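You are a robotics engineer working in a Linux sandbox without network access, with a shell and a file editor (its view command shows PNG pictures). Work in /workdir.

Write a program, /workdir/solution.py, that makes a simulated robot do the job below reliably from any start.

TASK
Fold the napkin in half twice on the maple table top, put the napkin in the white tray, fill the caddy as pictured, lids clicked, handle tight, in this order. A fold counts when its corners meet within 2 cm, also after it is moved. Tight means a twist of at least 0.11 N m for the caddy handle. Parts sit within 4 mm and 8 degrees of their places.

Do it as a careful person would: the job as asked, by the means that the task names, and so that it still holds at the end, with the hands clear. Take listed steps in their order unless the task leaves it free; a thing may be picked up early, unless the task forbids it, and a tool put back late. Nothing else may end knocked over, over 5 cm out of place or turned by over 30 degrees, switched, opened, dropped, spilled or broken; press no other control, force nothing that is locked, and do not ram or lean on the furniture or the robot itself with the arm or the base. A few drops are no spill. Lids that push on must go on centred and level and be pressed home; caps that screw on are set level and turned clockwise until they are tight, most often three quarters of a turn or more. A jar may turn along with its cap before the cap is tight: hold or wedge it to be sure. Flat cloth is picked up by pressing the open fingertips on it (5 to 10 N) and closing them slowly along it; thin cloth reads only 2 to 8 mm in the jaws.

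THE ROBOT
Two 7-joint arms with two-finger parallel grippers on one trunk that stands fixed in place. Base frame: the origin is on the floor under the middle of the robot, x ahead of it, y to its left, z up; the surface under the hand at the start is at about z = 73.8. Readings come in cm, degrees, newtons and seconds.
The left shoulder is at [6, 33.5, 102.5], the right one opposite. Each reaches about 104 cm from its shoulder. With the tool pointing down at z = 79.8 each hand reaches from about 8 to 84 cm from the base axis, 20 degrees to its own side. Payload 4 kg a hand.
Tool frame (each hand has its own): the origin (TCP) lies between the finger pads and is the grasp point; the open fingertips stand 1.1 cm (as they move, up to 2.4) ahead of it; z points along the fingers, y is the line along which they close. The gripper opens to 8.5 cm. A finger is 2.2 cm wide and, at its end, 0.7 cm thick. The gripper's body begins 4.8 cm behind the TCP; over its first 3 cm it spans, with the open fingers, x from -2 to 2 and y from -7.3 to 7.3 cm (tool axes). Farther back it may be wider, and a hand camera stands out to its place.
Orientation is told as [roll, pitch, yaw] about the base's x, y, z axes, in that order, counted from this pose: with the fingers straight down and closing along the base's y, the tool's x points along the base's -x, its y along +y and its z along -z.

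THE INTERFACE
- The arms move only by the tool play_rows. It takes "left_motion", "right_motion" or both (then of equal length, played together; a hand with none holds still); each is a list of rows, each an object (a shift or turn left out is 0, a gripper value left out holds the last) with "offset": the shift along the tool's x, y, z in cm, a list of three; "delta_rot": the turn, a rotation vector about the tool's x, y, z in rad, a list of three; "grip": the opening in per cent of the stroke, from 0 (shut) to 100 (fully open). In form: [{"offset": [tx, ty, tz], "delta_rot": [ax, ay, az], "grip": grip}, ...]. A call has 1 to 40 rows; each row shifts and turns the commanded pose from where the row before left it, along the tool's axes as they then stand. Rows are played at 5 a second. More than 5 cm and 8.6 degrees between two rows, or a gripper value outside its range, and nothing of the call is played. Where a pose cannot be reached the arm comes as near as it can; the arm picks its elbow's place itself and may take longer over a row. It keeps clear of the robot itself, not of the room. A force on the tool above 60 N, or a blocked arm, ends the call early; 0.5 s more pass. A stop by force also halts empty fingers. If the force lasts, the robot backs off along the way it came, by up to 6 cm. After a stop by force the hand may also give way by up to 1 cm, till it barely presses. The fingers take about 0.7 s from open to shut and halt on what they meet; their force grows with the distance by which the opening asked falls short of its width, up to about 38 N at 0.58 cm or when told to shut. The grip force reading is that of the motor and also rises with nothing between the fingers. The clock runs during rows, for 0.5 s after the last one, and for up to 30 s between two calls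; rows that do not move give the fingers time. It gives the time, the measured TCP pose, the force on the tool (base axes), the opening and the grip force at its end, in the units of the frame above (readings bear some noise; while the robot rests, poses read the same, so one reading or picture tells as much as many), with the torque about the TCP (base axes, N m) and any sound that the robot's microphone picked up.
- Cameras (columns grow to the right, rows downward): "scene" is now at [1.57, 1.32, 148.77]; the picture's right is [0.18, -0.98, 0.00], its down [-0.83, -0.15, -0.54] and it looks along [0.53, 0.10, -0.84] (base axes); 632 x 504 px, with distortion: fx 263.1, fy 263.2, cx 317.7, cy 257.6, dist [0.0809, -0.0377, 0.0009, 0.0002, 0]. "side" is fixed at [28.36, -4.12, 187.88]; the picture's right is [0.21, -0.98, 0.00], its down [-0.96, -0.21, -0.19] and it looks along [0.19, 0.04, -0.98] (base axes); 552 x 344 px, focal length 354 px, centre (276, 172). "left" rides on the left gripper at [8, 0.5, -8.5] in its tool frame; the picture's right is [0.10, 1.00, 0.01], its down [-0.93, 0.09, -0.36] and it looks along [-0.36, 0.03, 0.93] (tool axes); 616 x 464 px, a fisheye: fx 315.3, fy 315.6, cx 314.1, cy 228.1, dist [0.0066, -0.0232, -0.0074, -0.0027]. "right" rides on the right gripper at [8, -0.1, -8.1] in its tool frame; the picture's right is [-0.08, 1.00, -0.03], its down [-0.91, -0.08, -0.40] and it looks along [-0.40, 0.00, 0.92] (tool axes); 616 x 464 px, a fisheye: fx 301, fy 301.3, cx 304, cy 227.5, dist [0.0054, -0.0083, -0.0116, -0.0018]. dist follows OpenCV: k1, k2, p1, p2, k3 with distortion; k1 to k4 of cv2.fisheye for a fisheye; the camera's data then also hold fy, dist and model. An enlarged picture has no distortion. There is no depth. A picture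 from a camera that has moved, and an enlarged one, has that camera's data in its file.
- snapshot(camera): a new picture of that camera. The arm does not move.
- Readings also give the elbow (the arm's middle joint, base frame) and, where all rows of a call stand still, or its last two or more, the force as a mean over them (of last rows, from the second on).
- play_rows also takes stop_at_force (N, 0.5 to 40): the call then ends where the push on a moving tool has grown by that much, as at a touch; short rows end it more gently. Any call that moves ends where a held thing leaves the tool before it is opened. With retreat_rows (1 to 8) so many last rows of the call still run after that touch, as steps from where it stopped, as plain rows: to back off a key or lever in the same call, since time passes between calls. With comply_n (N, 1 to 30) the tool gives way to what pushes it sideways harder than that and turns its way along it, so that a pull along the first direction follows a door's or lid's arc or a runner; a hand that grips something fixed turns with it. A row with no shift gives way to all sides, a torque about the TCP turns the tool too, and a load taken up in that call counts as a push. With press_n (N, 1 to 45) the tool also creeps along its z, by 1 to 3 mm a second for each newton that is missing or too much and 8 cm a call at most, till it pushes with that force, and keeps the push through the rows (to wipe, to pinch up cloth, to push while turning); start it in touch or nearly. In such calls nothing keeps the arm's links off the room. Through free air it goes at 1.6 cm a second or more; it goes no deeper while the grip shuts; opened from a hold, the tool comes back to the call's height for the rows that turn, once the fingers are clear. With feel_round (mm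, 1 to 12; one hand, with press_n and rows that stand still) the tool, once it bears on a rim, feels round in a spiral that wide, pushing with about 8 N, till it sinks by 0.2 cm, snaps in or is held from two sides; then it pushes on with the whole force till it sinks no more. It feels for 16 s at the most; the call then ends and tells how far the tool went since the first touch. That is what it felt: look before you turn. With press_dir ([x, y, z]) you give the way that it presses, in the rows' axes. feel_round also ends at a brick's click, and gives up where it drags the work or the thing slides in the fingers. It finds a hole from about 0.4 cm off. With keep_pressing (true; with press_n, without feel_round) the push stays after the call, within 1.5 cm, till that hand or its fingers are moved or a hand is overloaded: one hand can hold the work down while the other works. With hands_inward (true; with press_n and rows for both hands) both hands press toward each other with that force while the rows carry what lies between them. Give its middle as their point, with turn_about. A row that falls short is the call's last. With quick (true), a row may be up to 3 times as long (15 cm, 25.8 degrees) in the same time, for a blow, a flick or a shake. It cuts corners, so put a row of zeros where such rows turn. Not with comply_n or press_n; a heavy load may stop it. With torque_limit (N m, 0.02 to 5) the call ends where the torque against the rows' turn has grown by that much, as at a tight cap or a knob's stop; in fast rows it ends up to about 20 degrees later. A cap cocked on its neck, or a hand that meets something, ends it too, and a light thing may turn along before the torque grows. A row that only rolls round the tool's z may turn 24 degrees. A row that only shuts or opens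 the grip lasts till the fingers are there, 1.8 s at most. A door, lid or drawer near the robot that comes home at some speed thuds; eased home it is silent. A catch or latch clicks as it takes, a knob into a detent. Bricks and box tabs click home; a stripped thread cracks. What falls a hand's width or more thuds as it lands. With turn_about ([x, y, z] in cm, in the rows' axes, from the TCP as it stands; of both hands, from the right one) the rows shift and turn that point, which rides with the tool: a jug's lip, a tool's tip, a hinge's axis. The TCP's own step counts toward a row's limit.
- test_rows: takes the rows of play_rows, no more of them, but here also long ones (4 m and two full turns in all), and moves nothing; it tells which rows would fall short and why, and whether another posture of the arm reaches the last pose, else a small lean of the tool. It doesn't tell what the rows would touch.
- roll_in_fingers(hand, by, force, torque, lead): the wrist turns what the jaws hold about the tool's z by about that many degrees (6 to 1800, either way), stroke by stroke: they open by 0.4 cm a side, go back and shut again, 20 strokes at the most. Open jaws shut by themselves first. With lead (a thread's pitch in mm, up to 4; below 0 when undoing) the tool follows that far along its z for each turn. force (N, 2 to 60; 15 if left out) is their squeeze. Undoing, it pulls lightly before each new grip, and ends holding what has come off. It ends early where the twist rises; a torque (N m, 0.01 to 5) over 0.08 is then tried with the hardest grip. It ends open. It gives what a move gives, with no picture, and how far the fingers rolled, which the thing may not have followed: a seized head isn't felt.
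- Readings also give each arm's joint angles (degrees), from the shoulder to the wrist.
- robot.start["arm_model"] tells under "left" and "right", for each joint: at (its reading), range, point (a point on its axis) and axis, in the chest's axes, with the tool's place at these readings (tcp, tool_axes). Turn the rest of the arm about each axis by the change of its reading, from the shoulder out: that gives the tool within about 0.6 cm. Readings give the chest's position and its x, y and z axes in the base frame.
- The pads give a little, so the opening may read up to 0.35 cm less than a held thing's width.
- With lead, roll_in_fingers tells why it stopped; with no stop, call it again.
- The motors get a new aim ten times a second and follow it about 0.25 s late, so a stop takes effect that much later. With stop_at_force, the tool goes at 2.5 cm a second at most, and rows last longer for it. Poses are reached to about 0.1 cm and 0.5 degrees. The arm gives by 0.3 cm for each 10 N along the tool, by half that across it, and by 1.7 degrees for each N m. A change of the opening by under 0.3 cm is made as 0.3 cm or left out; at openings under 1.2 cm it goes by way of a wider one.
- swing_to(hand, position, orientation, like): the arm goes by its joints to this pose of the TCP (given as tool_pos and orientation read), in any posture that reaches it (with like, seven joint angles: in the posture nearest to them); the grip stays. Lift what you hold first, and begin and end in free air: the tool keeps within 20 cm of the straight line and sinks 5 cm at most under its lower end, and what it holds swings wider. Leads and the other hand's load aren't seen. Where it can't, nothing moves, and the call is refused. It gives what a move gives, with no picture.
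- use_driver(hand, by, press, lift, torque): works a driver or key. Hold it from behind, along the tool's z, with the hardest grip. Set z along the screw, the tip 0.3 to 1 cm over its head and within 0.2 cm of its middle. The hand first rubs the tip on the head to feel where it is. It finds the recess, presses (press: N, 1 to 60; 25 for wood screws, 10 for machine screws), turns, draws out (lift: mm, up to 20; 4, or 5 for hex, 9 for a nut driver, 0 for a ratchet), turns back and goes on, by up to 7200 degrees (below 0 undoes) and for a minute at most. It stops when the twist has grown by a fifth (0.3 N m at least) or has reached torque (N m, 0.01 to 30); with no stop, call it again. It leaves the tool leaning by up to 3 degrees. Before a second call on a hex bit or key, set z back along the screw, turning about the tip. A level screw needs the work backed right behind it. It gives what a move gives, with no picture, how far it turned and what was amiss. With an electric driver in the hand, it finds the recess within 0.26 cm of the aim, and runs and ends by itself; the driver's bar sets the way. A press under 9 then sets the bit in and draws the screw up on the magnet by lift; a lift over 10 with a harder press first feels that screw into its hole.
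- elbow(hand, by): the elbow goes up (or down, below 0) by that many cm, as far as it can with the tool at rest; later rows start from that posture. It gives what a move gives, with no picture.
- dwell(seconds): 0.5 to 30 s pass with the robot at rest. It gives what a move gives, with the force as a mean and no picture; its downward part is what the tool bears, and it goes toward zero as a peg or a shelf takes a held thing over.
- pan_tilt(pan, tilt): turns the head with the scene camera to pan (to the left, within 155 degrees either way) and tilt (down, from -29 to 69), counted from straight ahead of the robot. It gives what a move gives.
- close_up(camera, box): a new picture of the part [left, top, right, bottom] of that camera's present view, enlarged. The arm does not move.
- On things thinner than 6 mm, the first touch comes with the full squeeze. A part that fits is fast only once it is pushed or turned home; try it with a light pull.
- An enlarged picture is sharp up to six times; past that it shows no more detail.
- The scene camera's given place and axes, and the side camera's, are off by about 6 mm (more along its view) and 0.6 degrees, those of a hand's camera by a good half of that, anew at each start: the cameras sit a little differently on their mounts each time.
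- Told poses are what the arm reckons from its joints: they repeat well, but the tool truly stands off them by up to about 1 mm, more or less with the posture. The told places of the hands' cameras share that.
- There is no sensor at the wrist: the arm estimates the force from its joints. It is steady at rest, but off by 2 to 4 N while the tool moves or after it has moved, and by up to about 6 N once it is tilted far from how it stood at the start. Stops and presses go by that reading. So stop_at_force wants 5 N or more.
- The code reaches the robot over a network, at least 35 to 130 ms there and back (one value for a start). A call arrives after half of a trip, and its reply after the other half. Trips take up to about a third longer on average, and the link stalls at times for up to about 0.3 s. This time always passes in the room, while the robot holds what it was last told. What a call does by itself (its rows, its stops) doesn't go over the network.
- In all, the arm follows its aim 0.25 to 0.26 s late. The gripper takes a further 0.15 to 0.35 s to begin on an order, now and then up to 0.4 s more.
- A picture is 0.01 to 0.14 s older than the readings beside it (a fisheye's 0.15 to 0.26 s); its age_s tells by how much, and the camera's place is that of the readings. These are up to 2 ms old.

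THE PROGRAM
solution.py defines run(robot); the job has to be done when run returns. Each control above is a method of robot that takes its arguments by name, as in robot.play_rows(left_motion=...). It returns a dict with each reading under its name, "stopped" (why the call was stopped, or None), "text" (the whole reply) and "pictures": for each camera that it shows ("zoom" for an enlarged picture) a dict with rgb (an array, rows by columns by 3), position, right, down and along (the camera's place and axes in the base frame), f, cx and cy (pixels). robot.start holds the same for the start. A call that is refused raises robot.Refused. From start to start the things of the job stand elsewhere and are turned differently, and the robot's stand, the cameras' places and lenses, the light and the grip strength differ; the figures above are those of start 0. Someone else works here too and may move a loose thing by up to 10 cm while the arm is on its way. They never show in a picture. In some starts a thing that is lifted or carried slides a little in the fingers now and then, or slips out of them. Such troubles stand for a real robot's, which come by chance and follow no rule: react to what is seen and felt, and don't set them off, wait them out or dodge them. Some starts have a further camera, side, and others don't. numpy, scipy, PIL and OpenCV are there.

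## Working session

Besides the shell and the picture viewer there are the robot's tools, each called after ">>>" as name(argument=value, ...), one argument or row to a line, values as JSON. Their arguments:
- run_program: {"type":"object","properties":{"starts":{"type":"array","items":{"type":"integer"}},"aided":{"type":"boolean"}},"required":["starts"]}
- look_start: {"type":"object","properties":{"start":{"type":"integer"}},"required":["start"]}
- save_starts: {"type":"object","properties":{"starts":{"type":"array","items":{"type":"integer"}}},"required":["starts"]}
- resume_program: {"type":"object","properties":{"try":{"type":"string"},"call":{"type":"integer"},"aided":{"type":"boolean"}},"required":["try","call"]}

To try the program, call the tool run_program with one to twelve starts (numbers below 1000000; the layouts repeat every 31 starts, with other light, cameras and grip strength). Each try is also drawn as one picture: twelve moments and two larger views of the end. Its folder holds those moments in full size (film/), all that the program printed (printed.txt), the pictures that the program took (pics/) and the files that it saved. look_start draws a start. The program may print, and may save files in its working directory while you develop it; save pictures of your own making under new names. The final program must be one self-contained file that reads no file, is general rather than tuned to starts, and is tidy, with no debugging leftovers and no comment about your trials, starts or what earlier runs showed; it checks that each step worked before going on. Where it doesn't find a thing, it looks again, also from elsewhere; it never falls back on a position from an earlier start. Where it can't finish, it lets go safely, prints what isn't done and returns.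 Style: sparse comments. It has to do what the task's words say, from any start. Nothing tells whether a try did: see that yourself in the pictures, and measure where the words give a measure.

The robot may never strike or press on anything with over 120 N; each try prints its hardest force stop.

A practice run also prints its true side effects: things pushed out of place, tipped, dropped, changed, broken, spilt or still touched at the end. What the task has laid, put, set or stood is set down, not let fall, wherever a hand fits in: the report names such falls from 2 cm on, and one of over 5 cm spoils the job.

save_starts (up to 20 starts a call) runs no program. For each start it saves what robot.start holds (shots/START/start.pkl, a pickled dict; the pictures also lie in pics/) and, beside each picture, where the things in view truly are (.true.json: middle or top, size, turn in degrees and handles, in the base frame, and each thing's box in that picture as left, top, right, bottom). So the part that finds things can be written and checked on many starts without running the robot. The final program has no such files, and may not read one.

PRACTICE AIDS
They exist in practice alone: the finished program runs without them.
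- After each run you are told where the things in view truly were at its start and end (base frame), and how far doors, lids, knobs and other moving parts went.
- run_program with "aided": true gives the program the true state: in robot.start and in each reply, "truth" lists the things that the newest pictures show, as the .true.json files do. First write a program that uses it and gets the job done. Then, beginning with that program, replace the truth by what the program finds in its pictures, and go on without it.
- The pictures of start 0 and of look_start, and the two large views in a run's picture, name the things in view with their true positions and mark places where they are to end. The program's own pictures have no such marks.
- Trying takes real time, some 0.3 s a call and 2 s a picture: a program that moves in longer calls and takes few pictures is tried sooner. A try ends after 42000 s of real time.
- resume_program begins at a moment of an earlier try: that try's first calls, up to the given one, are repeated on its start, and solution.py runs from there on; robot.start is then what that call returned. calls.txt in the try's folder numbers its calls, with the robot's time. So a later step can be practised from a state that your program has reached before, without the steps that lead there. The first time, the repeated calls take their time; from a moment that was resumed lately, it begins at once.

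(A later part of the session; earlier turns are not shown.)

```bash
cd /workdir && cat src/a_geom.py src/b_robot.py
```

```text
"""Fold the napkin twice, lay it in the tray, then assemble the sprinkle caddy."""
import collections
import contextlib
import copy
import functools
import itertools
import re

import cv2
import numpy as np
from scipy import ndimage, optimize
from scipy.spatial.transform import Rotation

UP = np.array([0., 0., 1.])
TOOL_DOWN = np.diag([-1., 1., -1.])


class Trouble(Exception):
    """A step did not work out."""


def norm(v):
    return float(np.linalg.norm(v))


def unit(v):
    return np.asarray(v, float) / max(norm(v), 1e-9)


def wrap(angle, period=360.):
    return (angle + period / 2) % period - period / 2


def heading(v):
    return float(np.degrees(np.arctan2(v[1], v[0])))


def way(angle):
    return np.array([np.cos(np.radians(angle)), np.sin(np.radians(angle))])


def spun(offset, yaw):
    return offset[0] * way(yaw) + offset[1] * way(yaw + 90)


def perp(v):
    return np.array([-v[1], v[0]])


def at(xy, z):
    return np.array([xy[0], xy[1], z], float)


def turn(axis, angle):
    return Rotation.from_rotvec(unit(axis) * np.radians(angle)).as_matrix()


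def rotvec(R):
    return Rotation.from_matrix(R).as_rotvec()


def angle_between(Ra, Rb):
    return float(np.degrees(norm(rotvec(Ra.T @ Rb))))


def tool(yaw, lean=(0., 0.)):
    """Tool axes: turned by yaw, then the fingers swung from straight down toward lean (degrees)."""
    swing = Rotation.from_rotvec(np.radians(lean) @ [[0, -1, 0], [1, 0, 0]])
    return (swing * Rotation.from_rotvec(np.multiply.outer(np.radians(yaw), UP))).as_matrix() @ TOOL_DOWN


def yaw_and_lean(R):
    lean = unit(R[:2, 2]) * np.degrees(np.arccos(np.clip(-R[2, 2], -1, 1)))
    upright = turn([lean[1], -lean[0], 0.], -norm(lean)) @ R
    return heading(-upright[:, 0]), lean


def tip_reach(gap):
    """How far the fingertips stand ahead of the TCP at this opening."""
    return float(np.interp(gap, [0, 2.1, 3.2, 4.2, 5.3, 6.4, 8.5], [2.35, 2.34, 2.28, 2.18, 1.98, 1.71, 1.05]))


class View:
    """A picture with its camera model."""

    def __init__(self, picture):
        self.rgb = np.ascontiguousarray(picture['rgb'])
        self.eye = np.array(picture['position'], float)
        u, _, vt = np.linalg.svd(np.array([picture['right'], picture['down'], picture['along']], float))
        self.axes = u @ vt
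        self.focal = np.array([picture['f'], picture.get('fy', picture['f'])], float)
        self.centre = np.array([picture['cx'], picture['cy']], float) - 0.5
        self.model = picture.get('model')
        self.dist = picture.get('dist')
        self.size = np.array(self.rgb.shape[1::-1])
        self.white = self.wood = 0j

    def remounted(self, error, frame):
        """The same picture from a camera shifted (cm) and turned (degrees) along the rows of frame."""
        view = copy.copy(self)
        view.eye = self.eye + error[:3] @ frame
        view.axes = self.axes @ Rotation.from_rotvec(np.radians(error[3:]) @ frame).as_matrix().T
        return view

    def _bend(self, theta):
        return theta * (1 + sum(k * theta ** (2 * i + 2) for i, k in enumerate(self.dist)))

    def project(self, points):
        c = (np.asarray(points, float) - self.eye) @ self.axes.T
        if self.model == 'fisheye':
            r = np.maximum(np.hypot(c[..., 0], c[..., 1]), 1e-9)
            theta = np.arctan2(r, c[..., 2])
            xy = c[..., :2] * (np.where(theta < 1.05, self._bend(theta), 9.) / r)[..., None]
        else:
            xy = c[..., :2] / np.maximum(c[..., 2:], 1e-3)
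            if self.dist is not None:
                k1, k2, p1, p2, k3 = self.dist
                x, y = xy[..., 0], xy[..., 1]
                r2 = np.minimum(x * x + y * y, 2.4)
                gain = 1 + k1 * r2 + k2 * r2 ** 2 + k3 * r2 ** 3
                xy = np.stack([x * gain + 2 * p1 * x * y + p2 * (r2 + 2 * x * x),
                               y * gain + p1 * (r2 + 2 * y * y) + 2 * p2 * x * y], -1)
        return xy * self.focal + self.centre

    def rays(self, pixels):
        xy = (np.asarray(pixels, float) - self.centre) / self.focal
        if self.model == 'fisheye':
            r = np.maximum(np.linalg.norm(xy, axis=-1, keepdims=True), 1e-9)
            table = np.linspace(0, 1.15, 300)
            xy = xy / r * np.tan(np.interp(r, self._bend(table), table))
        elif self.dist is not None:
            xy = cv2.undistortPoints(xy.reshape(-1, 1, 2), np.eye(3), np.array(self.dist, float)).reshape(xy.shape)
        d = np.concatenate([xy, np.ones_like(xy[..., :1])], -1) @ self.axes
        return d / np.linalg.norm(d, axis=-1, keepdims=True)

    def on_plane(self, pixels, z):
        d = self.rays(pixels)
        return self.eye[:2] + d[..., :2] * (z - self.eye[2]) / np.minimum(d[..., 2:], -1e-3)

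    def sees(self, points, margin=0):
        px = self.project(points)
        return np.all((px >= margin) & (px <= self.size - 1 - margin), axis=-1)

    def sample(self, points):
        """The picture's values at an array of points; zero outside the picture."""
        px = np.clip(self.project(points), -9, 9999).astype(np.float32)
        flat = px.ndim == 2
        px = px[None] if flat else px
        values = cv2.remap(self.rgb, px[..., 0], px[..., 1], cv2.INTER_LINEAR)
        return values[0] if flat else values


class Plan:
    """A square raster of the table seen from above: columns run along x, rows along y."""

    def __init__(self, middle, half, cell):
        self.cell = cell
        self.n = int(round(2 * half / cell)) + 1
        self.origin = np.asarray(middle, float)[:2] - half
        steps = np.arange(self.n) * cell
        self.xy = np.stack(np.meshgrid(steps, steps), -1) + self.origin

    def points(self, z):
        return np.dstack([self.xy, np.broadcast_to(z, self.xy.shape[:2])])

    def to_xy(self, cells):
        return np.asarray(cells, float) * self.cell + self.origin

    def to_cells(self, xy):
        return (np.asarray(xy, float)[..., :2] - self.origin) / self.cell

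    def read(self, raster, xy, outside=0.):
        cells = self.to_cells(xy)
        flat = cells.reshape(-1, 2)
        values = ndimage.map_coordinates(np.asarray(raster, np.float32), flat.T[::-1], order=1, cval=outside)
        return values.reshape(cells.shape[:-1])

    def disc(self, radius):
        k = 2 * max(1, int(round(radius / self.cell))) + 1
        return cv2.getStructuringElement(cv2.MORPH_ELLIPSE, (k, k))


STROKE = 8.5
UPPER_ARM, FOREARM, WRIST = 42.1, 31.5, 30.95
STRETCH = 72.


class Arm:
    """Readings and kinematics of one arm."""

    def __init__(self, bot, name, model):
        self.bot, self.name = bot, name
        self.side = 1 if name == 'left' else -1
        pivots = np.array(model['point']) + bot.state['chest position']
        self.shoulder = at(pivots[0], pivots[1][2])

    def reading(self, key):
        return np.array(self.bot.state[f'{self.name}_{key}'], float)

    pos = property(lambda self: self.reading('tool_pos'))
    joints = property(lambda self: self.reading('joint angles'))
    force = property(lambda self: self.reading('force'))
    gap = property(lambda self: float(self.reading('finger_gap')))
    tip = property(lambda self: self.pos + self.axes[:, 2] * tip_reach(self.gap))
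    other = property(lambda self: self.bot.right if self.side > 0 else self.bot.left)

    @property
    def axes(self):
        return Rotation.from_euler('xyz', self.reading('orientation'), degrees=True).as_matrix() @ TOOL_DOWN

    def stretch(self, pos, R):
        return norm(pos - WRIST * R[:, 2] - self.shoulder)

    def bearing(self, pos, R=TOOL_DOWN):
        return heading(at(pos, 0) - WRIST * R[:, 2] - self.shoulder)

    def roll_of(self, pos, R):
        """The wrist's roll at a pose, roughly; its stops lie near +-175 degrees."""
        return wrap(yaw_and_lean(R)[0] - self.bearing(pos, R) - self.side * 174)

    def strain(self, pos, axes, yaws):
        """How awkward each of many poses is for the arm."""
        wrists = pos - WRIST * axes[..., 2] - self.shoulder
        stretch = np.linalg.norm(wrists, axis=-1)
        bearing = np.arctan2(wrists[..., 1], wrists[..., 0])
        roll = np.abs(wrap(yaws - np.degrees(bearing) - self.side * 174))
        crook = np.arccos(np.clip((stretch ** 2 + FOREARM ** 2 - UPPER_ARM ** 2) / (2 * stretch * FOREARM), -1, 1))
        slope = np.arcsin(wrists[..., 2] / stretch) - crook
        forearm = np.stack([np.cos(slope) * np.cos(bearing), np.cos(slope) * np.sin(bearing), np.sin(slope)], -1)
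        bend = np.degrees(np.arccos(np.clip((forearm * axes[..., 2]).sum(-1), -1, 1)))
        return (5 * np.maximum(0, stretch - 70) + 60 * np.maximum(0, stretch - STRETCH)
                + 6 * np.maximum(0, 32 - stretch) + 60 * np.maximum(0, 26 - stretch)
                + 2 * np.maximum(0, roll - 130) + 0.03 * roll + 6 * np.maximum(0, bend - 108))

    def within_reach(self, pos, R):
        """The nearest pose on the same level that the arm reaches."""
        wrist = pos - WRIST * R[:, 2] - self.shoulder
        far = norm(wrist[:2])
        return pos - at(unit(wrist[:2]) * max(0., far - np.sqrt(STRETCH ** 2 - wrist[2] ** 2)), 0)

    def path(self, pos, R=None, start=None, speed=4.5, rows=None):
        """Poses on a straight line, the wrist rolling the way round that its stops allow."""
        p0, R0 = start or (self.pos, self.axes)
        pos, R = np.asarray(pos, float), R0 if R is None else R
        (yaw0, lean0), (yaw1, lean1) = yaw_and_lean(R0), yaw_and_lean(R)
        roll0 = self.roll_of(p0, R0)
        if angle_between(R0, self.axes) < 20:
            roll0 += 360 * round((-self.side * self.joints[6] - roll0) / 360)
        swung = wrap(self.bearing(pos, R) - self.bearing(p0, R0))
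        sweep = wrap(yaw1 - yaw0)
        roll1 = roll0 + sweep - swung
        if abs(roll1) > 180 and abs(sweep) > 2:
            sweep -= 360 * np.sign(roll1)
        swing = norm(lean1 - lean0)
        least = int(np.ceil(max(1, norm(pos - p0) / speed, np.hypot(abs(sweep) + 0.4 * swing, swing) / 8)))
        n = max(least, rows or 0)
        return [(p0 + (pos - p0) * s, tool(yaw0 + sweep * s, lean0 + (lean1 - lean0) * s))
                for s in np.arange(1, n + 1) / n]

    def rows(self, poses, gaps=None):
        p0, R0 = self.pos, self.axes
        rows = []
        for i, (p, R) in enumerate(poses):
            rows.append({'offset': (R0.T @ (p - p0)).tolist(), 'delta_rot': rotvec(R0.T @ R).tolist()})
            if gaps is not None:
                rows[-1]['grip'] = float(np.clip(100 * np.broadcast_to(gaps, len(poses))[i] / STROKE, 0, 100))
            p0, R0 = p, R
        return rows

    def play(self, rows, **options):
        return self.bot.play({self: rows}, **options)

    def move(self, pos, R=None, gap=None, speed=4.5, settle=0, **options):
        poses = self.path(pos, R, speed=speed)
        return self.play(self.rows(poses + poses[-1:] * settle, gap), **options)

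    def shift(self, by, **options):
        return self.move(self.pos + by, **options)

    def grip(self, gap):
        return self.play([{'grip': float(np.clip(100 * gap / STROKE, 0, 100))}])

    def raise_elbow(self):
        if abs(self.joints[2]) > 12:
            with contextlib.suppress(Trouble):
                self.bot.call('elbow', hand=self.name, by=25)

    def swing(self, pos, R):
        """Go to a pose by the joints, into the posture with the elbow up."""
        angles = Rotation.from_matrix(R @ TOOL_DOWN).as_euler('xyz', degrees=True)
        posture = [-self.side * self.bearing(pos, R), 30, 0, 70, 0, 80, -self.side * self.roll_of(pos, R)]
        self.bot.call('swing_to', hand=self.name, position=pos.tolist(), orientation=angles.tolist(), like=posture)


class Bot:
    """The robot's controls with its latest readings."""

    def __init__(self, robot):
        self.robot = robot
        self.state = dict(robot.start)
        self.left, self.right = self.arms = [Arm(self, n, robot.start['arm_model'][n]) for n in ('left', 'right')]
        self.views = {name: View(p) for name, p in robot.start['pictures'].items()}
        self.mounts = {a.name: (a.axes.T @ (self.views[a.name].eye - a.pos), self.views[a.name].axes @ a.axes)
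                       for a in self.arms}
        self.errors = {camera: np.zeros(6) for camera in self.views}
        self.whites = {camera: 0j for camera in self.views}
        self.wood = 0j
        self.clicks = 0

    def call(self, control, **arguments):
        try:
            reply = getattr(self.robot, control)(**arguments)
        except self.robot.Refused as refusal:
            raise Trouble(f'the robot refused a move: {refusal}') from refusal
        self.state.update(reply)
        self.clicks += bool(re.search(r'heard.*(snap|click)', reply.get('text') or ''))
        return reply

    def play(self, motions, **options):
        """Play rows of one or both arms; gives why they were stopped, or None."""
        count = max(len(rows) for rows in motions.values())
        for first in range(0, count, 40):
            parts = {f'{arm.name}_motion': (rows + [{}] * (count - len(rows)))[first:first + 40]
                     for arm, rows in motions.items()}
            stopped = self.call('play_rows', **parts, **options)['stopped']
            if stopped:
                return stopped
        return None

    def move_both(self, goals, speed=4.5, gap=None, **options):
        n = max(len(arm.path(*goal, speed=speed)) for arm, goal in goals.items())
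        return self.play({arm: arm.rows(arm.path(*goal, rows=n), gap) for arm, goal in goals.items()}, **options)

    def wait(self, seconds):
        self.call('dwell', seconds=seconds)

    def look(self, camera):
        self.views[camera] = View(self.call('snapshot', camera=camera)['pictures'][camera])
        return self.corrected(camera, self.views[camera])

    def corrected(self, camera, view):
        view = view.remounted(self.errors[camera], self.lens(camera).axes)
        view.white, view.wood = self.whites[camera], self.wood
        return view

    def lens(self, camera):
        """The camera's present geometry as told, without taking a picture."""
        view = copy.copy(self.views[camera])
        if camera in self.mounts:
            arm = getattr(self, camera)
            view.eye, view.axes = arm.pos + arm.axes @ self.mounts[camera][0], self.mounts[camera][1] @ arm.axes.T
        return view

    def enlarge(self, camera, middle, share):
        size = self.views[camera].size
        half = size * share / 2
        middle = np.clip(middle, half, size - half)
        box = [int(round(v)) for v in (*(middle - half), *(middle + half))]
        return self.corrected(camera, View(self.call('close_up', camera=camera, box=box)['pictures']['zoom']))

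    def zoom(self, camera, point, radius):
        lens = self.lens(camera)
        offset = np.asarray(point) - lens.eye
        depth = norm(offset) if camera in self.mounts else (offset @ lens.axes[2]) ** 2 / norm(offset)
        share = np.clip(2 * lens.focal[0] * np.arctan(radius / depth) / lens.size[1], 1 / 6, 0.9)
        return self.enlarge(camera, lens.project(point), share)

    def panorama(self):
        whole, share = self.look('scene'), 0.27
        middles = np.array(list(itertools.product((-1.5, -0.5, 0.5, 1.5), (0.5, -0.5)))) * 0.88 * share * whole.size
        return stitch(whole, [self.enlarge('scene', whole.centre + middle, share) for middle in middles])
```

```bash
cd /workdir && cat src/e_site.py src/f_parts.py src/j_main.py
```

```text
ROUGH_TABLE_HEIGHT = 74.
STAND_FRONT = 17.
HANDLE, UPRIGHT = ('handle', 'wooden'), ('knob', 'wooden')
RADII = {'handle': HANDLE_RADIUS, 'knob': HANDLE_RADIUS, 'shaker': SHAKER_RADIUS, 'lid': LID_RADIUS}
HEIGHTS = {'handle': 2 * HANDLE_RADIUS, 'knob': HANDLE_LENGTH, 'shaker': SHAKER_HEIGHT, 'lid': LID_HEIGHT}
FINDERS = {'shaker': find_shakers, 'lid': find_lids}

Stance = collections.namedtuple('Stance', 'cost pos axes')


def hand_balls(gap):
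    """The hand as balls in the tool frame: x, y, z and radius."""
    reach, pad = tip_reach(gap), gap / 2
    finger = [(x, pad + 0.4 + 0.1 * z, reach - z, 0.45) for x in (-0.7, 0.7) for z in (0.45, 1.3, 2.2)]
    finger += [(0, pad + 0.8, reach - 3.4, 1.1), (0, pad + 1.5, reach - 5.2, 1.6), (0, 3.2 + pad / 2, -6.3, 2.)]
    half = np.array(finger + [(0, 1.6, -6.6, 2.)])
    body = [(0, 0, -12, 4.3), (0, 0, -18, 4.8), (0, 0, -24, 4.8), (0, 0, -30, 5.5), (-4.8, 0, -12.5, 2.2)]
    camera = [(8.6, 0, -9.7, 2.2), (6, 0, -12, 1.5), (5.5, 0, -18, 4.2)]
    return np.vstack([half, half * [1, -1, 1, 1], body, camera])


def part_posts(kind, xy, yaw):
    steps = (-3.4, 0, 3.4) if kind == 'handle' else (0,)
    return [(*(xy + s * way(yaw)), RADII[kind] + 0.3 * bool(s), HEIGHTS[kind]) for s in steps]


def tilted(yaws, tilts):
    """All these yaws with all these leans about the line along which the fingers close."""
    yaws, tilts = (np.ravel(v).astype(float) for v in np.meshgrid(yaws, tilts))
    return yaws, (way(yaws) * tilts).T


class Site:
    """What stands where on the table, and how the hands get about between it."""

    def __init__(self, bot):
        self.bot = bot
        self.ahead = bot.state['head pan, tilt'][0]
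        self.table = self.caddy = self.tray = self.cloth = self.scene = self.arm = self.stood_at = None
        self.heap = []
        self.parts = {}
        self.fitted = {}

    def level(self, height):
        return self.table.z + height

    def well(self, colour):
        return self.caddy.xy + spun(WELLS[colour], self.caddy.yaw)

    def in_tray(self, xy, margin):
        return np.abs((xy - self.tray.xy) @ way(self.tray.yaw + np.array([0, 90]))).max(-1) < TRAY_HALF + margin

    def posts(self, skip=()):
        """Everything on the table as upright cylinders: x, y, radius and height."""
        posts = [post for name, part in self.parts.items() if name not in skip
                 for post in part_posts(name[0], part.xy, part.yaw)]
        posts += [(*(self.caddy.xy if name == HANDLE else self.well(name[1])), RADII[name[0]], top)
                  for name, top in self.fitted.items() if name not in skip]
        if 'caddy' not in skip:
            posts += [(*(self.caddy.xy + spun(offset, self.caddy.yaw)), 1.7, CADDY_HEIGHT)
                      for offset in itertools.product(np.linspace(-5.1, 5.1, 5), repeat=2)]
        if 'tray' not in skip:
            rim = Outline.square(TRAY_HALF - 0.6, 0.3, 14).placed(self.tray.xy, self.tray.yaw)
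            posts += [(p.real, p.imag, 0.8, TRAY_HEIGHT) for p in rim.points]
        if 'napkin' not in skip:
            posts += self.heap
        return np.array(posts)

    def room(self, centres, radii, skip=()):
        """The distance from each ball to the nearest thing on the table."""
        heights = centres[..., 2] - self.table.z
        room = np.full(heights.shape, 30.)
        posts = self.posts(skip)
        flat = centres.reshape(-1, 3)[:, :2]
        posts = posts[np.all((posts[:, :2] > flat.min(0) - 10) & (posts[:, :2] < flat.max(0) + 10), axis=1)]
        for x, y, radius, top in posts:
            aside, above = np.hypot(centres[..., 0] - x, centres[..., 1] - y) - radius, heights - top
            room = np.minimum(room, np.hypot(np.maximum(aside, 0), np.maximum(above, 0))
                              + np.minimum(np.maximum(aside, above), 0))
        for foot, yaw in self.table.boards:
            behind, across = ((centres[..., :2] - foot) @ way(yaw + a) for a in (0, 90))
            beyond = np.array([(BOARD_SLOPE * heights - behind - 0.5) * 0.89, behind - BOARD_FOOT,
                               np.abs(across) - BOARD_HALF - 0.5, heights - BOARD_HEIGHT])
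            room = np.minimum(room, np.linalg.norm(np.maximum(beyond, 0), axis=0) + np.minimum(beyond.max(0), 0))
        return room - radii

    def clearance(self, pos, axes, gap, skip=(), load=()):
        """The room that the hand and its load have at each of many poses."""
        balls = np.vstack([hand_balls(gap), *load])
        centres = pos[:, None] + np.einsum('nij,mj->nmi', axes, balls[:, :3])
        in_channel = np.clip(np.minimum(-self.table.local(centres)[..., 0], centres[..., 0] - STAND_FRONT), 0, None)
        over_table = np.hypot(np.maximum(centres[..., 2] - self.table.z, 0), in_channel) - balls[:, 3]
        over_table = np.where(balls[:, 2] < -4, over_table, 30)
        return np.minimum(self.room(centres, balls[:, 3], skip), over_table).min(1)

    def stances(self, arm, point, depth, yaws, leans, gap, skip=(), best_lean=0.):
        """Poses that have the point this deep along the fingers, each with a cost for strain and lack of room."""
        axes = tool(yaws, leans)
        pos = point - axes[..., 2] * depth
        room = self.clearance(pos, axes, gap, skip)
        cost = (arm.strain(pos, axes, yaws) + 0.6 * np.linalg.norm(leans - best_lean, axis=1)
                + 80 * np.maximum(0, 0.5 - room) + 5 * np.maximum(0, 2 - room))
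        return [Stance(*stance) for stance in zip(cost, pos, axes)]

    def stance(self, *arguments, **options):
        return min(self.stances(*arguments, **options), key=lambda stance: stance.cost)

    def route(self, arm, pos, R, gap=None, skip=(), load=()):
        """Poses that lead up, across and down to a pose, no higher than the things between demand."""
        widest = max(arm.gap, gap or 0)
        for z in min(arm.pos[2], pos[2]) + np.arange(0, 42, 1.5):
            first = arm.within_reach(at(arm.pos, max(z, arm.pos[2])), arm.axes)
            last = arm.within_reach(at(pos, max(z, pos[2])), R)
            across = arm.path(last, R, start=(first, arm.axes), speed=1.5)
            room = self.clearance(*map(np.array, zip(*across)), widest, skip, load)
            if room.min() > 1:
                break
        poses = arm.path(first) if norm(first - arm.pos) > 0.1 else []
        poses += poses[-1:] + arm.path(last, R, start=(first, arm.axes), speed=3.5 if len(load) else 4.5)
        return poses + (poses[-1:] + arm.path(pos, R, start=poses[-1]) if norm(last - pos) > 0.1 else [])

    def travel(self, arm, pos, R, gap=None, skip=(), load=()):
        for _ in range(2):
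            poses = self.route(arm, pos, R, gap, skip, load)
            stopped = arm.play(arm.rows(poses + poses[-1:] * 2, gap))
            if stopped and len(load):
                raise Trouble(stopped)
            if norm(arm.pos - pos) < 0.8 and angle_between(arm.axes, R) < 2.5:
                return
            blocked = norm(arm.force) > 9
            self.unwind(arm, pos, R)
            if blocked:
                break
        raise Trouble(f'the {arm.name} hand does not reach its place')

    def unwind(self, arm, pos, R):
        """Take up a fresh posture high above a pose."""
        arm.move(arm.within_reach(at(arm.pos, max(arm.pos[2], self.level(30))), arm.axes))
        with contextlib.suppress(Trouble):
            arm.swing(arm.within_reach(at(pos, max(pos[2], self.level(34))), R), R)

    def parking(self, arm):
        bearing = arm.side * 38 + self.ahead * (1.5 if arm.side * self.ahead > 0 else 0.5)
        return at(arm.shoulder[:2] + 35 * way(bearing), ROUGH_TABLE_HEIGHT + 33), tool(bearing + 180)

    def park(self, *arms):
        """Take the hands out of the head camera's view."""
        motions = {}
        for arm in arms or self.bot.arms:
            pos, R = self.parking(arm)
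            if norm(arm.pos - pos) > 2:
                motions[arm] = arm.rows(self.route(arm, pos, R) if self.tray else arm.path(pos, R))
        if motions:
            self.bot.play(motions)
        for arm in motions:
            if arm.joints[5] < 0 or arm.joints[1] < -10 or norm(arm.pos - self.parking(arm)[0]) > 5:
                self.unwind(arm, *self.parking(arm))

    def explore(self):
        """Find the table, the caddy and the tray, turning the head where they are not in view."""
        straight = self.ahead
        for pan in (0, -30, 30, -60, 60):
            self.ahead = straight + pan
            self.park()
            self.bot.call('pan_tilt', pan=self.ahead, tilt=53)
            self.scene = view = self.bot.panorama()
            self.bot.whites['scene'] = view.white = white_of(view.rgb)
            self.table = Table(view, ROUGH_TABLE_HEIGHT)
            self.bot.wood = view.wood = self.table.wood
            if self.take_stock():
                self.arm = min(self.bot.arms, key=lambda arm: norm(self.caddy.xy - arm.shoulder[:2]) + 8 * arm.side)
                return
        raise Trouble('the caddy and the tray are not to be seen')

    def survey(self):
        self.park()
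        self.scene = self.bot.panorama()
        self.take_stock()

    def take_stock(self):
        view, table = self.scene, self.table
        caddy = find_caddy(view, table.spot(28, 35), 42, self.level(CADDY_HEIGHT), table.in_view) or self.caddy
        tray = find_tray(view, table.spot(28, 70), 48, self.level(TRAY_HEIGHT), table.in_view) or self.tray
        if not (caddy and tray):
            return False
        known = self.parts.get(HANDLE)
        handle = known and find_handle(view, known.xy, 2, self.level(HANDLE_RADIUS), within(known.xy, 2))
        self.caddy, self.tray = caddy, tray
        self.parts = {HANDLE: handle._replace(score=known.score)} if handle and known.score > 0.5 else {}
        self.add_sightings(view, table.spot(28, table.local(caddy.xy)[1] + 10), 42)
        self.cloth = Cloth(self, view, table.spot(24, table.local(tray.xy)[1] - 18), 44)
        self.heap = self.cloth.posts()
        return True

    def look_at_cloth(self, middle):
        self.cloth = Cloth(self, self.bot.zoom('scene', at(middle, self.table.z), 22), middle, 30)
        self.heap = self.cloth.posts()
        if self.cloth.area < 20:
            raise Trouble('the napkin is not to be seen')

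    def add_sightings(self, view, middle, half):
        """Note the parts in a picture that are not yet known."""
        def wanted(*names):
            return not any(name in self.parts or name in self.fitted for name in names)

        for kind, find in FINDERS.items():
            seen = by_colour(find(view, middle, half, self.level(HEIGHTS[kind]), self.unclaimed))
            self.parts.update({(kind, colour): part for colour, part in seen.items() if wanted((kind, colour))})
        if wanted(HANDLE, UPRIGHT):
            seen = {HANDLE: find_handle(view, middle, half, self.level(HANDLE_RADIUS), self.off_tray)}
            if self.stood_at is not None:
                seen[UPRIGHT] = find_upright_handle(view, self.stood_at, 12, self.level(HANDLE_LENGTH))
            name = max(seen, key=lambda name: seen[name].score if seen[name] else 0)
            if seen[name]:
                self.parts[name] = seen[name]

    def unclaimed(self, view, xy, z):
        """Which places on a level are in view and do not show a thing that is known already."""
        free = self.table.in_view(view, xy, z)
        claims = [(self.caddy.xy, CADDY_HALF, CADDY_HEIGHT), (self.tray.xy, TRAY_HALF, TRAY_HEIGHT)]
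        claims += [(part.xy, 1.7, height) for name, part in self.parts.items() if name != HANDLE
                   for height in np.arange(HEIGHTS[name[0]], 0, -1.4)]
        claims += [(self.well(name[1]), 1.7, height) for name, top in self.fitted.items() if name != HANDLE
                   for height in (top, top - 2)]
        for middle, radius, height in claims:
            seen_at = view.eye[:2] + (middle - view.eye[:2]) * (view.eye[2] - z) / (view.eye[2] - self.level(height))
            free &= np.linalg.norm(xy - seen_at, axis=-1) > radius
        return free & (self.table.local(xy)[..., 1] < self.table.local(self.tray.xy)[1] + 5)

    def off_tray(self, view, xy, z):
        """A strip of wood between the tray and the napkin can look like the handle."""
        return self.unclaimed(view, xy, z) & ~self.in_tray(xy, 4.)

    def bareness(self, spots, radius):
        """The share of bare wood round each spot."""
        photo = Photo(self.scene, self.caddy.xy, 45, self.table.z, 0.25)
        return photo.read(photo.mean(np.abs(photo.tint - self.table.wood) < 0.16, radius), spots)

    def feel_table(self):
        """Find the table's height by touching a bare spot beside the caddy."""
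        arm, table = self.arm, self.table
        spots = Plan(self.caddy.xy, 30, 1.5).xy
        bare = self.bareness(spots, 4.5)
        room = np.minimum(self.room(np.dstack([spots, np.full(bare.shape, table.z)]), 0.), table.local(spots).min(2))
        worth = (60 * bare + 3 * np.minimum(room, 7) - 0.1 * np.linalg.norm(spots - table.spot(16, 36), axis=2)
                 - np.maximum(0, np.abs(np.linalg.norm(spots - arm.shoulder[:2], axis=2) - 50) - 16))
        spot = spots[np.unravel_index(worth.argmax(), worth.shape)]
        _, pos, R = self.stance(arm, at(spot, table.z), tip_reach(0), *tilted(range(0, 360, 15), [0]), 0)
        self.travel(arm, pos + 9 * UP, R, 0)
        arm.move(pos + 4 * UP, R)
        if not arm.move(pos - 4 * UP, R, speed=0.4, stop_at_force=6):
            raise Trouble('the table top was not felt')
        table.z = arm.tip[2]
        arm.shift(5 * UP)

    def landmarks(self, view):
        """Where a picture shows the rings and the round parts."""
        marks = {}
        caddy = find_caddy(view, self.caddy.xy, 12, self.level(CADDY_HEIGHT), within(self.caddy.xy, 3))
        for colour in WELLS if caddy else ():
            marks['ring', colour] = snap(view, RING, caddy.xy + spun(WELLS[colour], caddy.yaw), 0,
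                                         self.level(CADDY_HEIGHT), 0.2, turns=False)
        for name, part in self.parts.items():
            top = self.level(HEIGHTS[name[0]])
            if name != HANDLE and view.sees(at(part.xy, top), 40):
                for seen in FINDERS[name[0]](view, part.xy, 6, top, within(part.xy, 2.5))[:1]:
                    marks[name] = seen[:3]
        return {name: view.project(at(xy, self.level(HEIGHTS.get(name[0], CADDY_HEIGHT))))
                for name, (xy, _, share) in marks.items() if share > 0.7}

    def calibrate(self):
        """Look at the caddy from several sides and find how the cameras truly sit on their mounts."""
        arm, bot = self.arm, self.bot
        crowd = np.mean([self.caddy.xy] + [part.xy for part in self.parts.values()], axis=0)
        shots = [(0, self.scene, self.landmarks(self.scene))]
        for roll, height, share in ((-100, 20, 0.6), (-40, 11, 0.), (20, 22, 1.), (100, 13, 0.2)):
            point = at(self.caddy.xy + share * (crowd - self.caddy.xy), self.level(height))
            outward = arm.bearing(point)
            yaws, tilts = np.meshgrid(outward + 180 + roll + np.array([-15, 0, 15]), np.arange(0, 31, 5))
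            _, pos, R = self.stance(arm, point, 0, yaws.ravel(), np.outer(tilts, way(outward)), STROKE)
            self.travel(arm, pos, R, STROKE)
            view = bot.look(arm.name)
            if len(shots) == 1:
                bot.whites[arm.name] = view.white = self.cast_of(view)
            shots.append((1, view, self.landmarks(view)))
        errors = adjust_mounts(shots, self.caddy, self.parts, self.table.z)
        bot.errors['scene'], bot.errors[arm.name] = errors
        self.scene = self.scene.remounted(errors[0], self.scene.axes)
        self.table = Table(self.scene, self.table.z)
        self.take_stock()

    def cast_of(self, view):
        """A camera's colour cast, from how it shows the bare wood."""
        photo = Photo(self.scene, view.eye, 14, self.table.z, 0.5)
        rgb = view.sample(photo.points(self.table.z))
        shades = tint(rgb[(np.abs(photo.tint - self.table.wood) < 0.1) & (rgb.max(2) < 250) & (rgb.max(2) > 70)])
        return np.median(shades.real) + 1j * np.median(shades.imag) - self.table.wood if len(shades) else 0j


def within(middle, radius):
    return lambda view, xy, z: np.linalg.norm(xy - middle[:2], axis=-1) < radius


def adjust_mounts(shots, caddy, parts, table):
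    """The mounting errors of the head's and the hand's camera that make all pictures agree."""
    names = [name for name in parts if name != HANDLE]

    def misses(guess):
        places = {('ring', colour): at(guess[12:14] + spun(well, guess[14]), table + CADDY_HEIGHT)
                  for colour, well in WELLS.items()}
        places.update({name: at(xy, table + HEIGHTS[name[0]]) for name, xy in zip(names, guess[15:].reshape(-1, 2))})
        result = [guess[:12] / np.repeat([0.7, 0.6, 0.4, 0.35], 3)]
        for camera, view, marks in shots:
            view = view.remounted(guess[6 * camera:6 * camera + 6], view.axes)
            result += [(view.project(places[name]) - pixel) / 0.6 for name, pixel in marks.items()]
        return np.concatenate(result)

    guess = np.concatenate([np.zeros(12), caddy.xy, [caddy.yaw]] + [parts[name].xy for name in names])
    for loss in ('soft_l1', 'cauchy'):
        guess = optimize.least_squares(misses, guess, loss=loss, f_scale=2.5).x
    log('calib', guess[:12], 'rms', np.sqrt(np.mean(misses(guess)[12:] ** 2)) * 0.6, [len(s[2]) for s in shots])  # DEV
    return guess[:6], guess[6:12]


ALL_ROUND = range(0, 360, 10)
TILTS = range(-40, 41, 5)

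Grasp = collections.namedtuple('Grasp', 'width gap tips back mark')
GRASPS = {'shaker': Grasp(3.6, 5.2, 3., 1.3, SHAKER_HEIGHT), 'lid': Grasp(3.9, 5.2, 0.2, 0.6, LID_HEIGHT),
          'handle': Grasp(1.4, 3.2, 0.3, 1.05, HANDLE_RADIUS), 'knob': Grasp(2.75, 4.6, 6.3, 1.6, HANDLE_LENGTH)}


def title(name):
    return f'{name[1]} {name[0]}'


class Picker:
    """Picks up and sets down the small parts. A part's mark is the point on it that the pictures give."""

    def __init__(self, site):
        self.site, self.bot, self.arm = site, site.bot, site.arm
        self.name = self.offset = self.grip_axes = self.grip_yaw = None

    def grips(self, name, part, foot=0., tilts=TILTS, skip=()):
        """For each tilt, the best way to hold a part from above."""
        grasp = GRASPS[name[0]]
        if name == HANDLE:
            yaws, leans = tilted(part.yaw + np.repeat([0, -20, 20, 180, 160, 200], 3), tilts)
            leans += (way(yaws + 90) * np.resize([0, -14, 14], len(yaws))).T
        else:
            yaws, leans = tilted(ALL_ROUND, tilts)
        rise = np.abs(tool(yaws, leans)[:, 2]) @ [1.1, grasp.gap / 2, grasp.back]
        points = at(part.xy, self.site.level(foot + grasp.tips)) + np.outer(rise, UP)
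        stances = self.site.stances(self.arm, points, tip_reach(grasp.width) - grasp.back, yaws, leans, grasp.gap,
                                    (name, *skip))
        askew = np.abs(wrap(yaws - part.yaw, 180)) * (name == HANDLE)
        stances = [stance._replace(cost=stance.cost + more) for stance, more in zip(stances, askew)]
        each = len(stances) // len(tilts)
        return [min(stances[i:i + each], key=lambda stance: stance.cost) for i in range(0, len(stances), each)]

    def sight(self, view, name, xy, radius, top=None):
        top = self.site.level(GRASPS[name[0]].mark) if top is None else top
        if name == UPRIGHT:
            return find_upright_handle(view, xy, radius, top)
        if name == HANDLE:
            return find_handle(view, xy, radius, top, within(xy, radius))
        seen = FINDERS[name[0]](view, xy, radius + 4, top, within(xy, radius))
        return next((part for part in seen if hue_gap(part.shade, name[1]) < 40), None)

    def hover(self, stance, gap=None, height=7.):
        """Go above a pose, higher where something is in the way, and take a picture."""
        site, arm, R = self.site, self.arm, stance.axes
        carried = ([self.name], self.load()) if self.name else ()
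        for more in np.arange(0, 8, 1.5):
            pos = arm.within_reach(stance.pos + (height + more) * UP, R)
            if site.clearance(pos[None], R[None], gap or arm.gap, *carried) > 0.8:
                break
        site.travel(arm, pos, R, gap, *carried)
        return self.bot.look(arm.name)

    def take(self, name, choose):
        """Look at a part from close by and grip it in the way that choose gives for it."""
        site, arm, grasp = self.site, self.arm, GRASPS[name[0]]
        for _ in range(4):
            if name not in site.parts:
                self.search(name)
            view = self.hover(choose(site.parts[name]), grasp.gap)
            known = site.parts.pop(name)
            seen = self.sight(view, name, known.xy, 2.5)
            if seen:
                break
        else:
            raise Trouble(f'the {title(name)} is not where it was seen')
        if name == HANDLE and abs(wrap(seen.yaw - known.yaw)) > 90:
            seen = seen._replace(yaw=seen.yaw + 180)
        site.parts[name] = seen
        _, pos, R = choose(seen)
        if angle_between(R, arm.axes) > 12:
            self.hover(Stance(0, pos, R))
        arm.move(pos + 4.5 * UP, R)
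        if arm.move(pos, R, speed=0.5, settle=1, stop_at_force=8) and arm.pos[2] > pos[2] + 0.3:
            arm.shift(6 * UP)
            raise Trouble(f'the fingers met something on their way to the {title(name)}')
        arm.grip(0)
        if abs(arm.gap - grasp.width + 0.1) > 0.4:
            self.let_go(grasp.gap)
            raise Trouble(f'the fingers missed the {title(name)}')
        if name[0] in FINDERS:
            seen = self.sight(self.bot.look(arm.name), name, seen.xy, 1.) or seen
        self.offset = arm.axes.T @ (at(seen.xy, site.level(grasp.mark)) - arm.pos) * [1, 0, 1]
        self.name, self.grip_axes = name, arm.axes
        self.grip_yaw = seen.yaw + wrap(heading(arm.axes[:, 1]) + 90 - seen.yaw, 180)
        del site.parts[name]

    def load(self):
        """The held part as balls in the tool frame."""
        kind = self.name[0]
        if kind == 'handle':
            spots = [at(s * way(self.grip_yaw), 0) for s in (-3.4, 3.4)]
        else:
            spots = [-UP * (HEIGHTS[kind] - 1.2), -UP * 0.2]
        return [(*(self.offset + self.grip_axes.T @ spot), RADII[kind] + 0.2) for spot in spots]

    def placings(self, mark, spins=ALL_ROUND, skip=(), tip=np.eye(3)):
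        """Ways to bring the held part's mark to a point, turned about the upright by each spin."""
        poses = [yaw_and_lean(turn(UP, spin) @ tip @ self.grip_axes) for spin in spins]
        yaws, leans = map(np.array, zip(*poses))
        return self.site.stances(self.arm, mark - tool(yaws, leans) @ self.offset, 0, yaws, leans,
                                 GRASPS[self.name[0]].width + 1, (self.name, *skip))

    def check_hold(self):
        if abs(self.arm.gap - GRASPS[self.name[0]].width + 0.1) > 0.6:
            raise Trouble(f'the {title(self.name)} slipped out of the fingers')

    def has_slid(self, view):
        self.check_hold()
        mark = self.arm.pos + self.arm.axes @ self.offset
        seen = self.sight(view, self.name, mark[:2], 1.5, mark[2])
        log('slid', self.name, seen and (seen.xy - mark[:2], round(seen.score, 2))) if not seen or norm(seen.xy - mark[:2]) > 0.08 else 0  # DEV
        return not seen or norm(seen.xy - mark[:2]) > 0.12

    def lower(self, stance, above=1.5, force=6):
        """Come down on a pose until the part bears; gives how high above the pose that was."""
        self.arm.move(stance.pos + above * UP, stance.axes, speed=2.5, settle=1)
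        self.check_hold()
        self.arm.move(stance.pos - 0.5 * UP, stance.axes, speed=0.3, stop_at_force=force)
        return self.arm.pos[2] - stance.pos[2]

    def let_go(self, gap=None, rise=6.):
        arm = self.arm
        arm.grip(gap or GRASPS[self.name[0]].width + 1.1)
        arm.move(arm.within_reach(arm.pos + rise * UP, arm.axes), speed=2.5)
        self.name = None

    def set_down(self, xy, spins=ALL_ROUND):
        name, site = self.name, self.site
        stances = self.placings(at(xy, site.level(GRASPS[name[0]].mark)), spins)
        best = np.argmin([stance.cost + 0.02 * abs(wrap(spin)) for stance, spin in zip(stances, spins)])
        site.travel(self.arm, stances[best].pos + 2 * UP, stances[best].axes, None, [name], self.load())
        self.lower(stances[best])
        site.parts[name] = Sighting(np.array(xy), self.grip_yaw + spins[best], 1., 0j)
        self.let_go()

    def chooser(self, name, xy, foot=0., skip=()):
        """Chooses the grip whose tilt suits both the part's place and its goal."""
        def choose(part):
            pairs = zip(self.grips(name, part), self.grips(name, part._replace(xy=xy), foot, skip=skip))
            return min(pairs, key=lambda pair: pair[0].cost + (name != HANDLE) * pair[1].cost)[0]
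        return choose

    def move(self, name, xy, yaws=None):
        self.take(name, self.chooser(name, xy))
        self.set_down(xy, ALL_ROUND if yaws is None else np.subtract(yaws, self.grip_yaw))

    def free_spot(self, name, wanted):
        """The place with the most room among those that wanted rates well."""
        site = self.site
        spots = np.array([site.table.spot(depth, side) for depth in range(4, 42) for side in range(4, 60)])
        best, bare = None, site.bareness(spots, 3.)
        for yaw in site.table.yaw + np.arange(0, 180 if name == HANDLE else 1, 30):
            room = np.min([np.minimum(site.room(np.c_[spots + (x, y), np.full(len(spots), site.table.z)], radius, [name]),
                                      site.table.local(spots + (x, y)).min(1) - 3.5)
                           for x, y, radius, _ in part_posts(name[0], np.zeros(2), yaw)], axis=0)
            far = np.linalg.norm(spots - self.arm.shoulder[:2], axis=1)
            liking = np.min([wanted(spots + (x, y)) for x, y, _, _ in part_posts(name[0], np.zeros(2), yaw)], axis=0)
            worth = (np.minimum(room, 3.5) + 8 * np.minimum(room, 1) + liking + 3 * bare
                     - 0.1 * np.maximum(0, 33 - far) - 0.6 * np.maximum(0, far - 68))
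            if best is None or worth.max() > best[0]:
                best = worth.max(), spots[worth.argmax()], yaw
        return best[1:]

    def search(self, name):
        """Look for a part with the head's camera, then with the hand's from several places."""
        site = self.site
        site.survey()
        for depth, side in ((26, 14), (10, 18), (30, 38), (12, 44)):
            if name in site.parts:
                return
            point = at(site.table.spot(depth, side), site.level(24))
            view = self.hover(site.stance(self.arm, point, 0, *tilted(ALL_ROUND, TILTS), STROKE), STROKE, 0)
            site.add_sightings(view, point[:2], 24)
        if name not in site.parts:
            raise Trouble(f'the {title(name)} is not to be found')

    def recover(self):
        """After a mishap: set down what is still held and take stock again."""
        if self.name and self.arm.gap > 0.8:
            here = self.arm.pos[:2]
            xy, yaw = self.free_spot(self.name, lambda spots: -0.1 * np.linalg.norm(spots - here, axis=1))
            self.set_down(xy, [yaw - self.grip_yaw, yaw - self.grip_yaw + 180] if self.name == HANDLE else ALL_ROUND)
        else:
            self.name = None
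            self.site.survey()

    def persist(self, step, *arguments, tries=5):
        for attempt in range(tries):
            try:
                if attempt:
                    self.recover()
                return step(*arguments)
            except Trouble as trouble:
                print(f'{trouble}; {"giving up" if attempt == tries - 1 else "trying again"}')
                last = trouble
        raise last


def give_up(site):
    """Bring down whatever the hands still hold, and let go of it."""
    for arm in site.bot.arms:
        with contextlib.suppress(Trouble):
            if arm.gap > 0.08 and arm.reading('gripper_force') > 10:
                arm.move(at(arm.pos, min(arm.pos[2], site.level(2.5))), speed=0.5, stop_at_force=6)
                arm.grip(arm.gap + 1.5)
                arm.move(arm.within_reach(arm.pos + 8 * UP, arm.axes), speed=2)


def run(robot):
    site = Site(Bot(robot))
    to_do = ['fold the napkin twice and put it in the tray', 'fill the caddy']
    try:
        site.explore()
        site.feel_table()
        site.calibrate()
        picker = Picker(site)
        Folder(picker).fold_away()
        del to_do[0]
        Assembly(picker).build()
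        print('The napkin lies folded in the tray and the caddy is filled.')
    except Exception as trouble:
        print(f'Stopped: {trouble}. Not done: {"; ".join(to_do)}.')
        give_up(site)
    with contextlib.suppress(Trouble):
        site.park()
```

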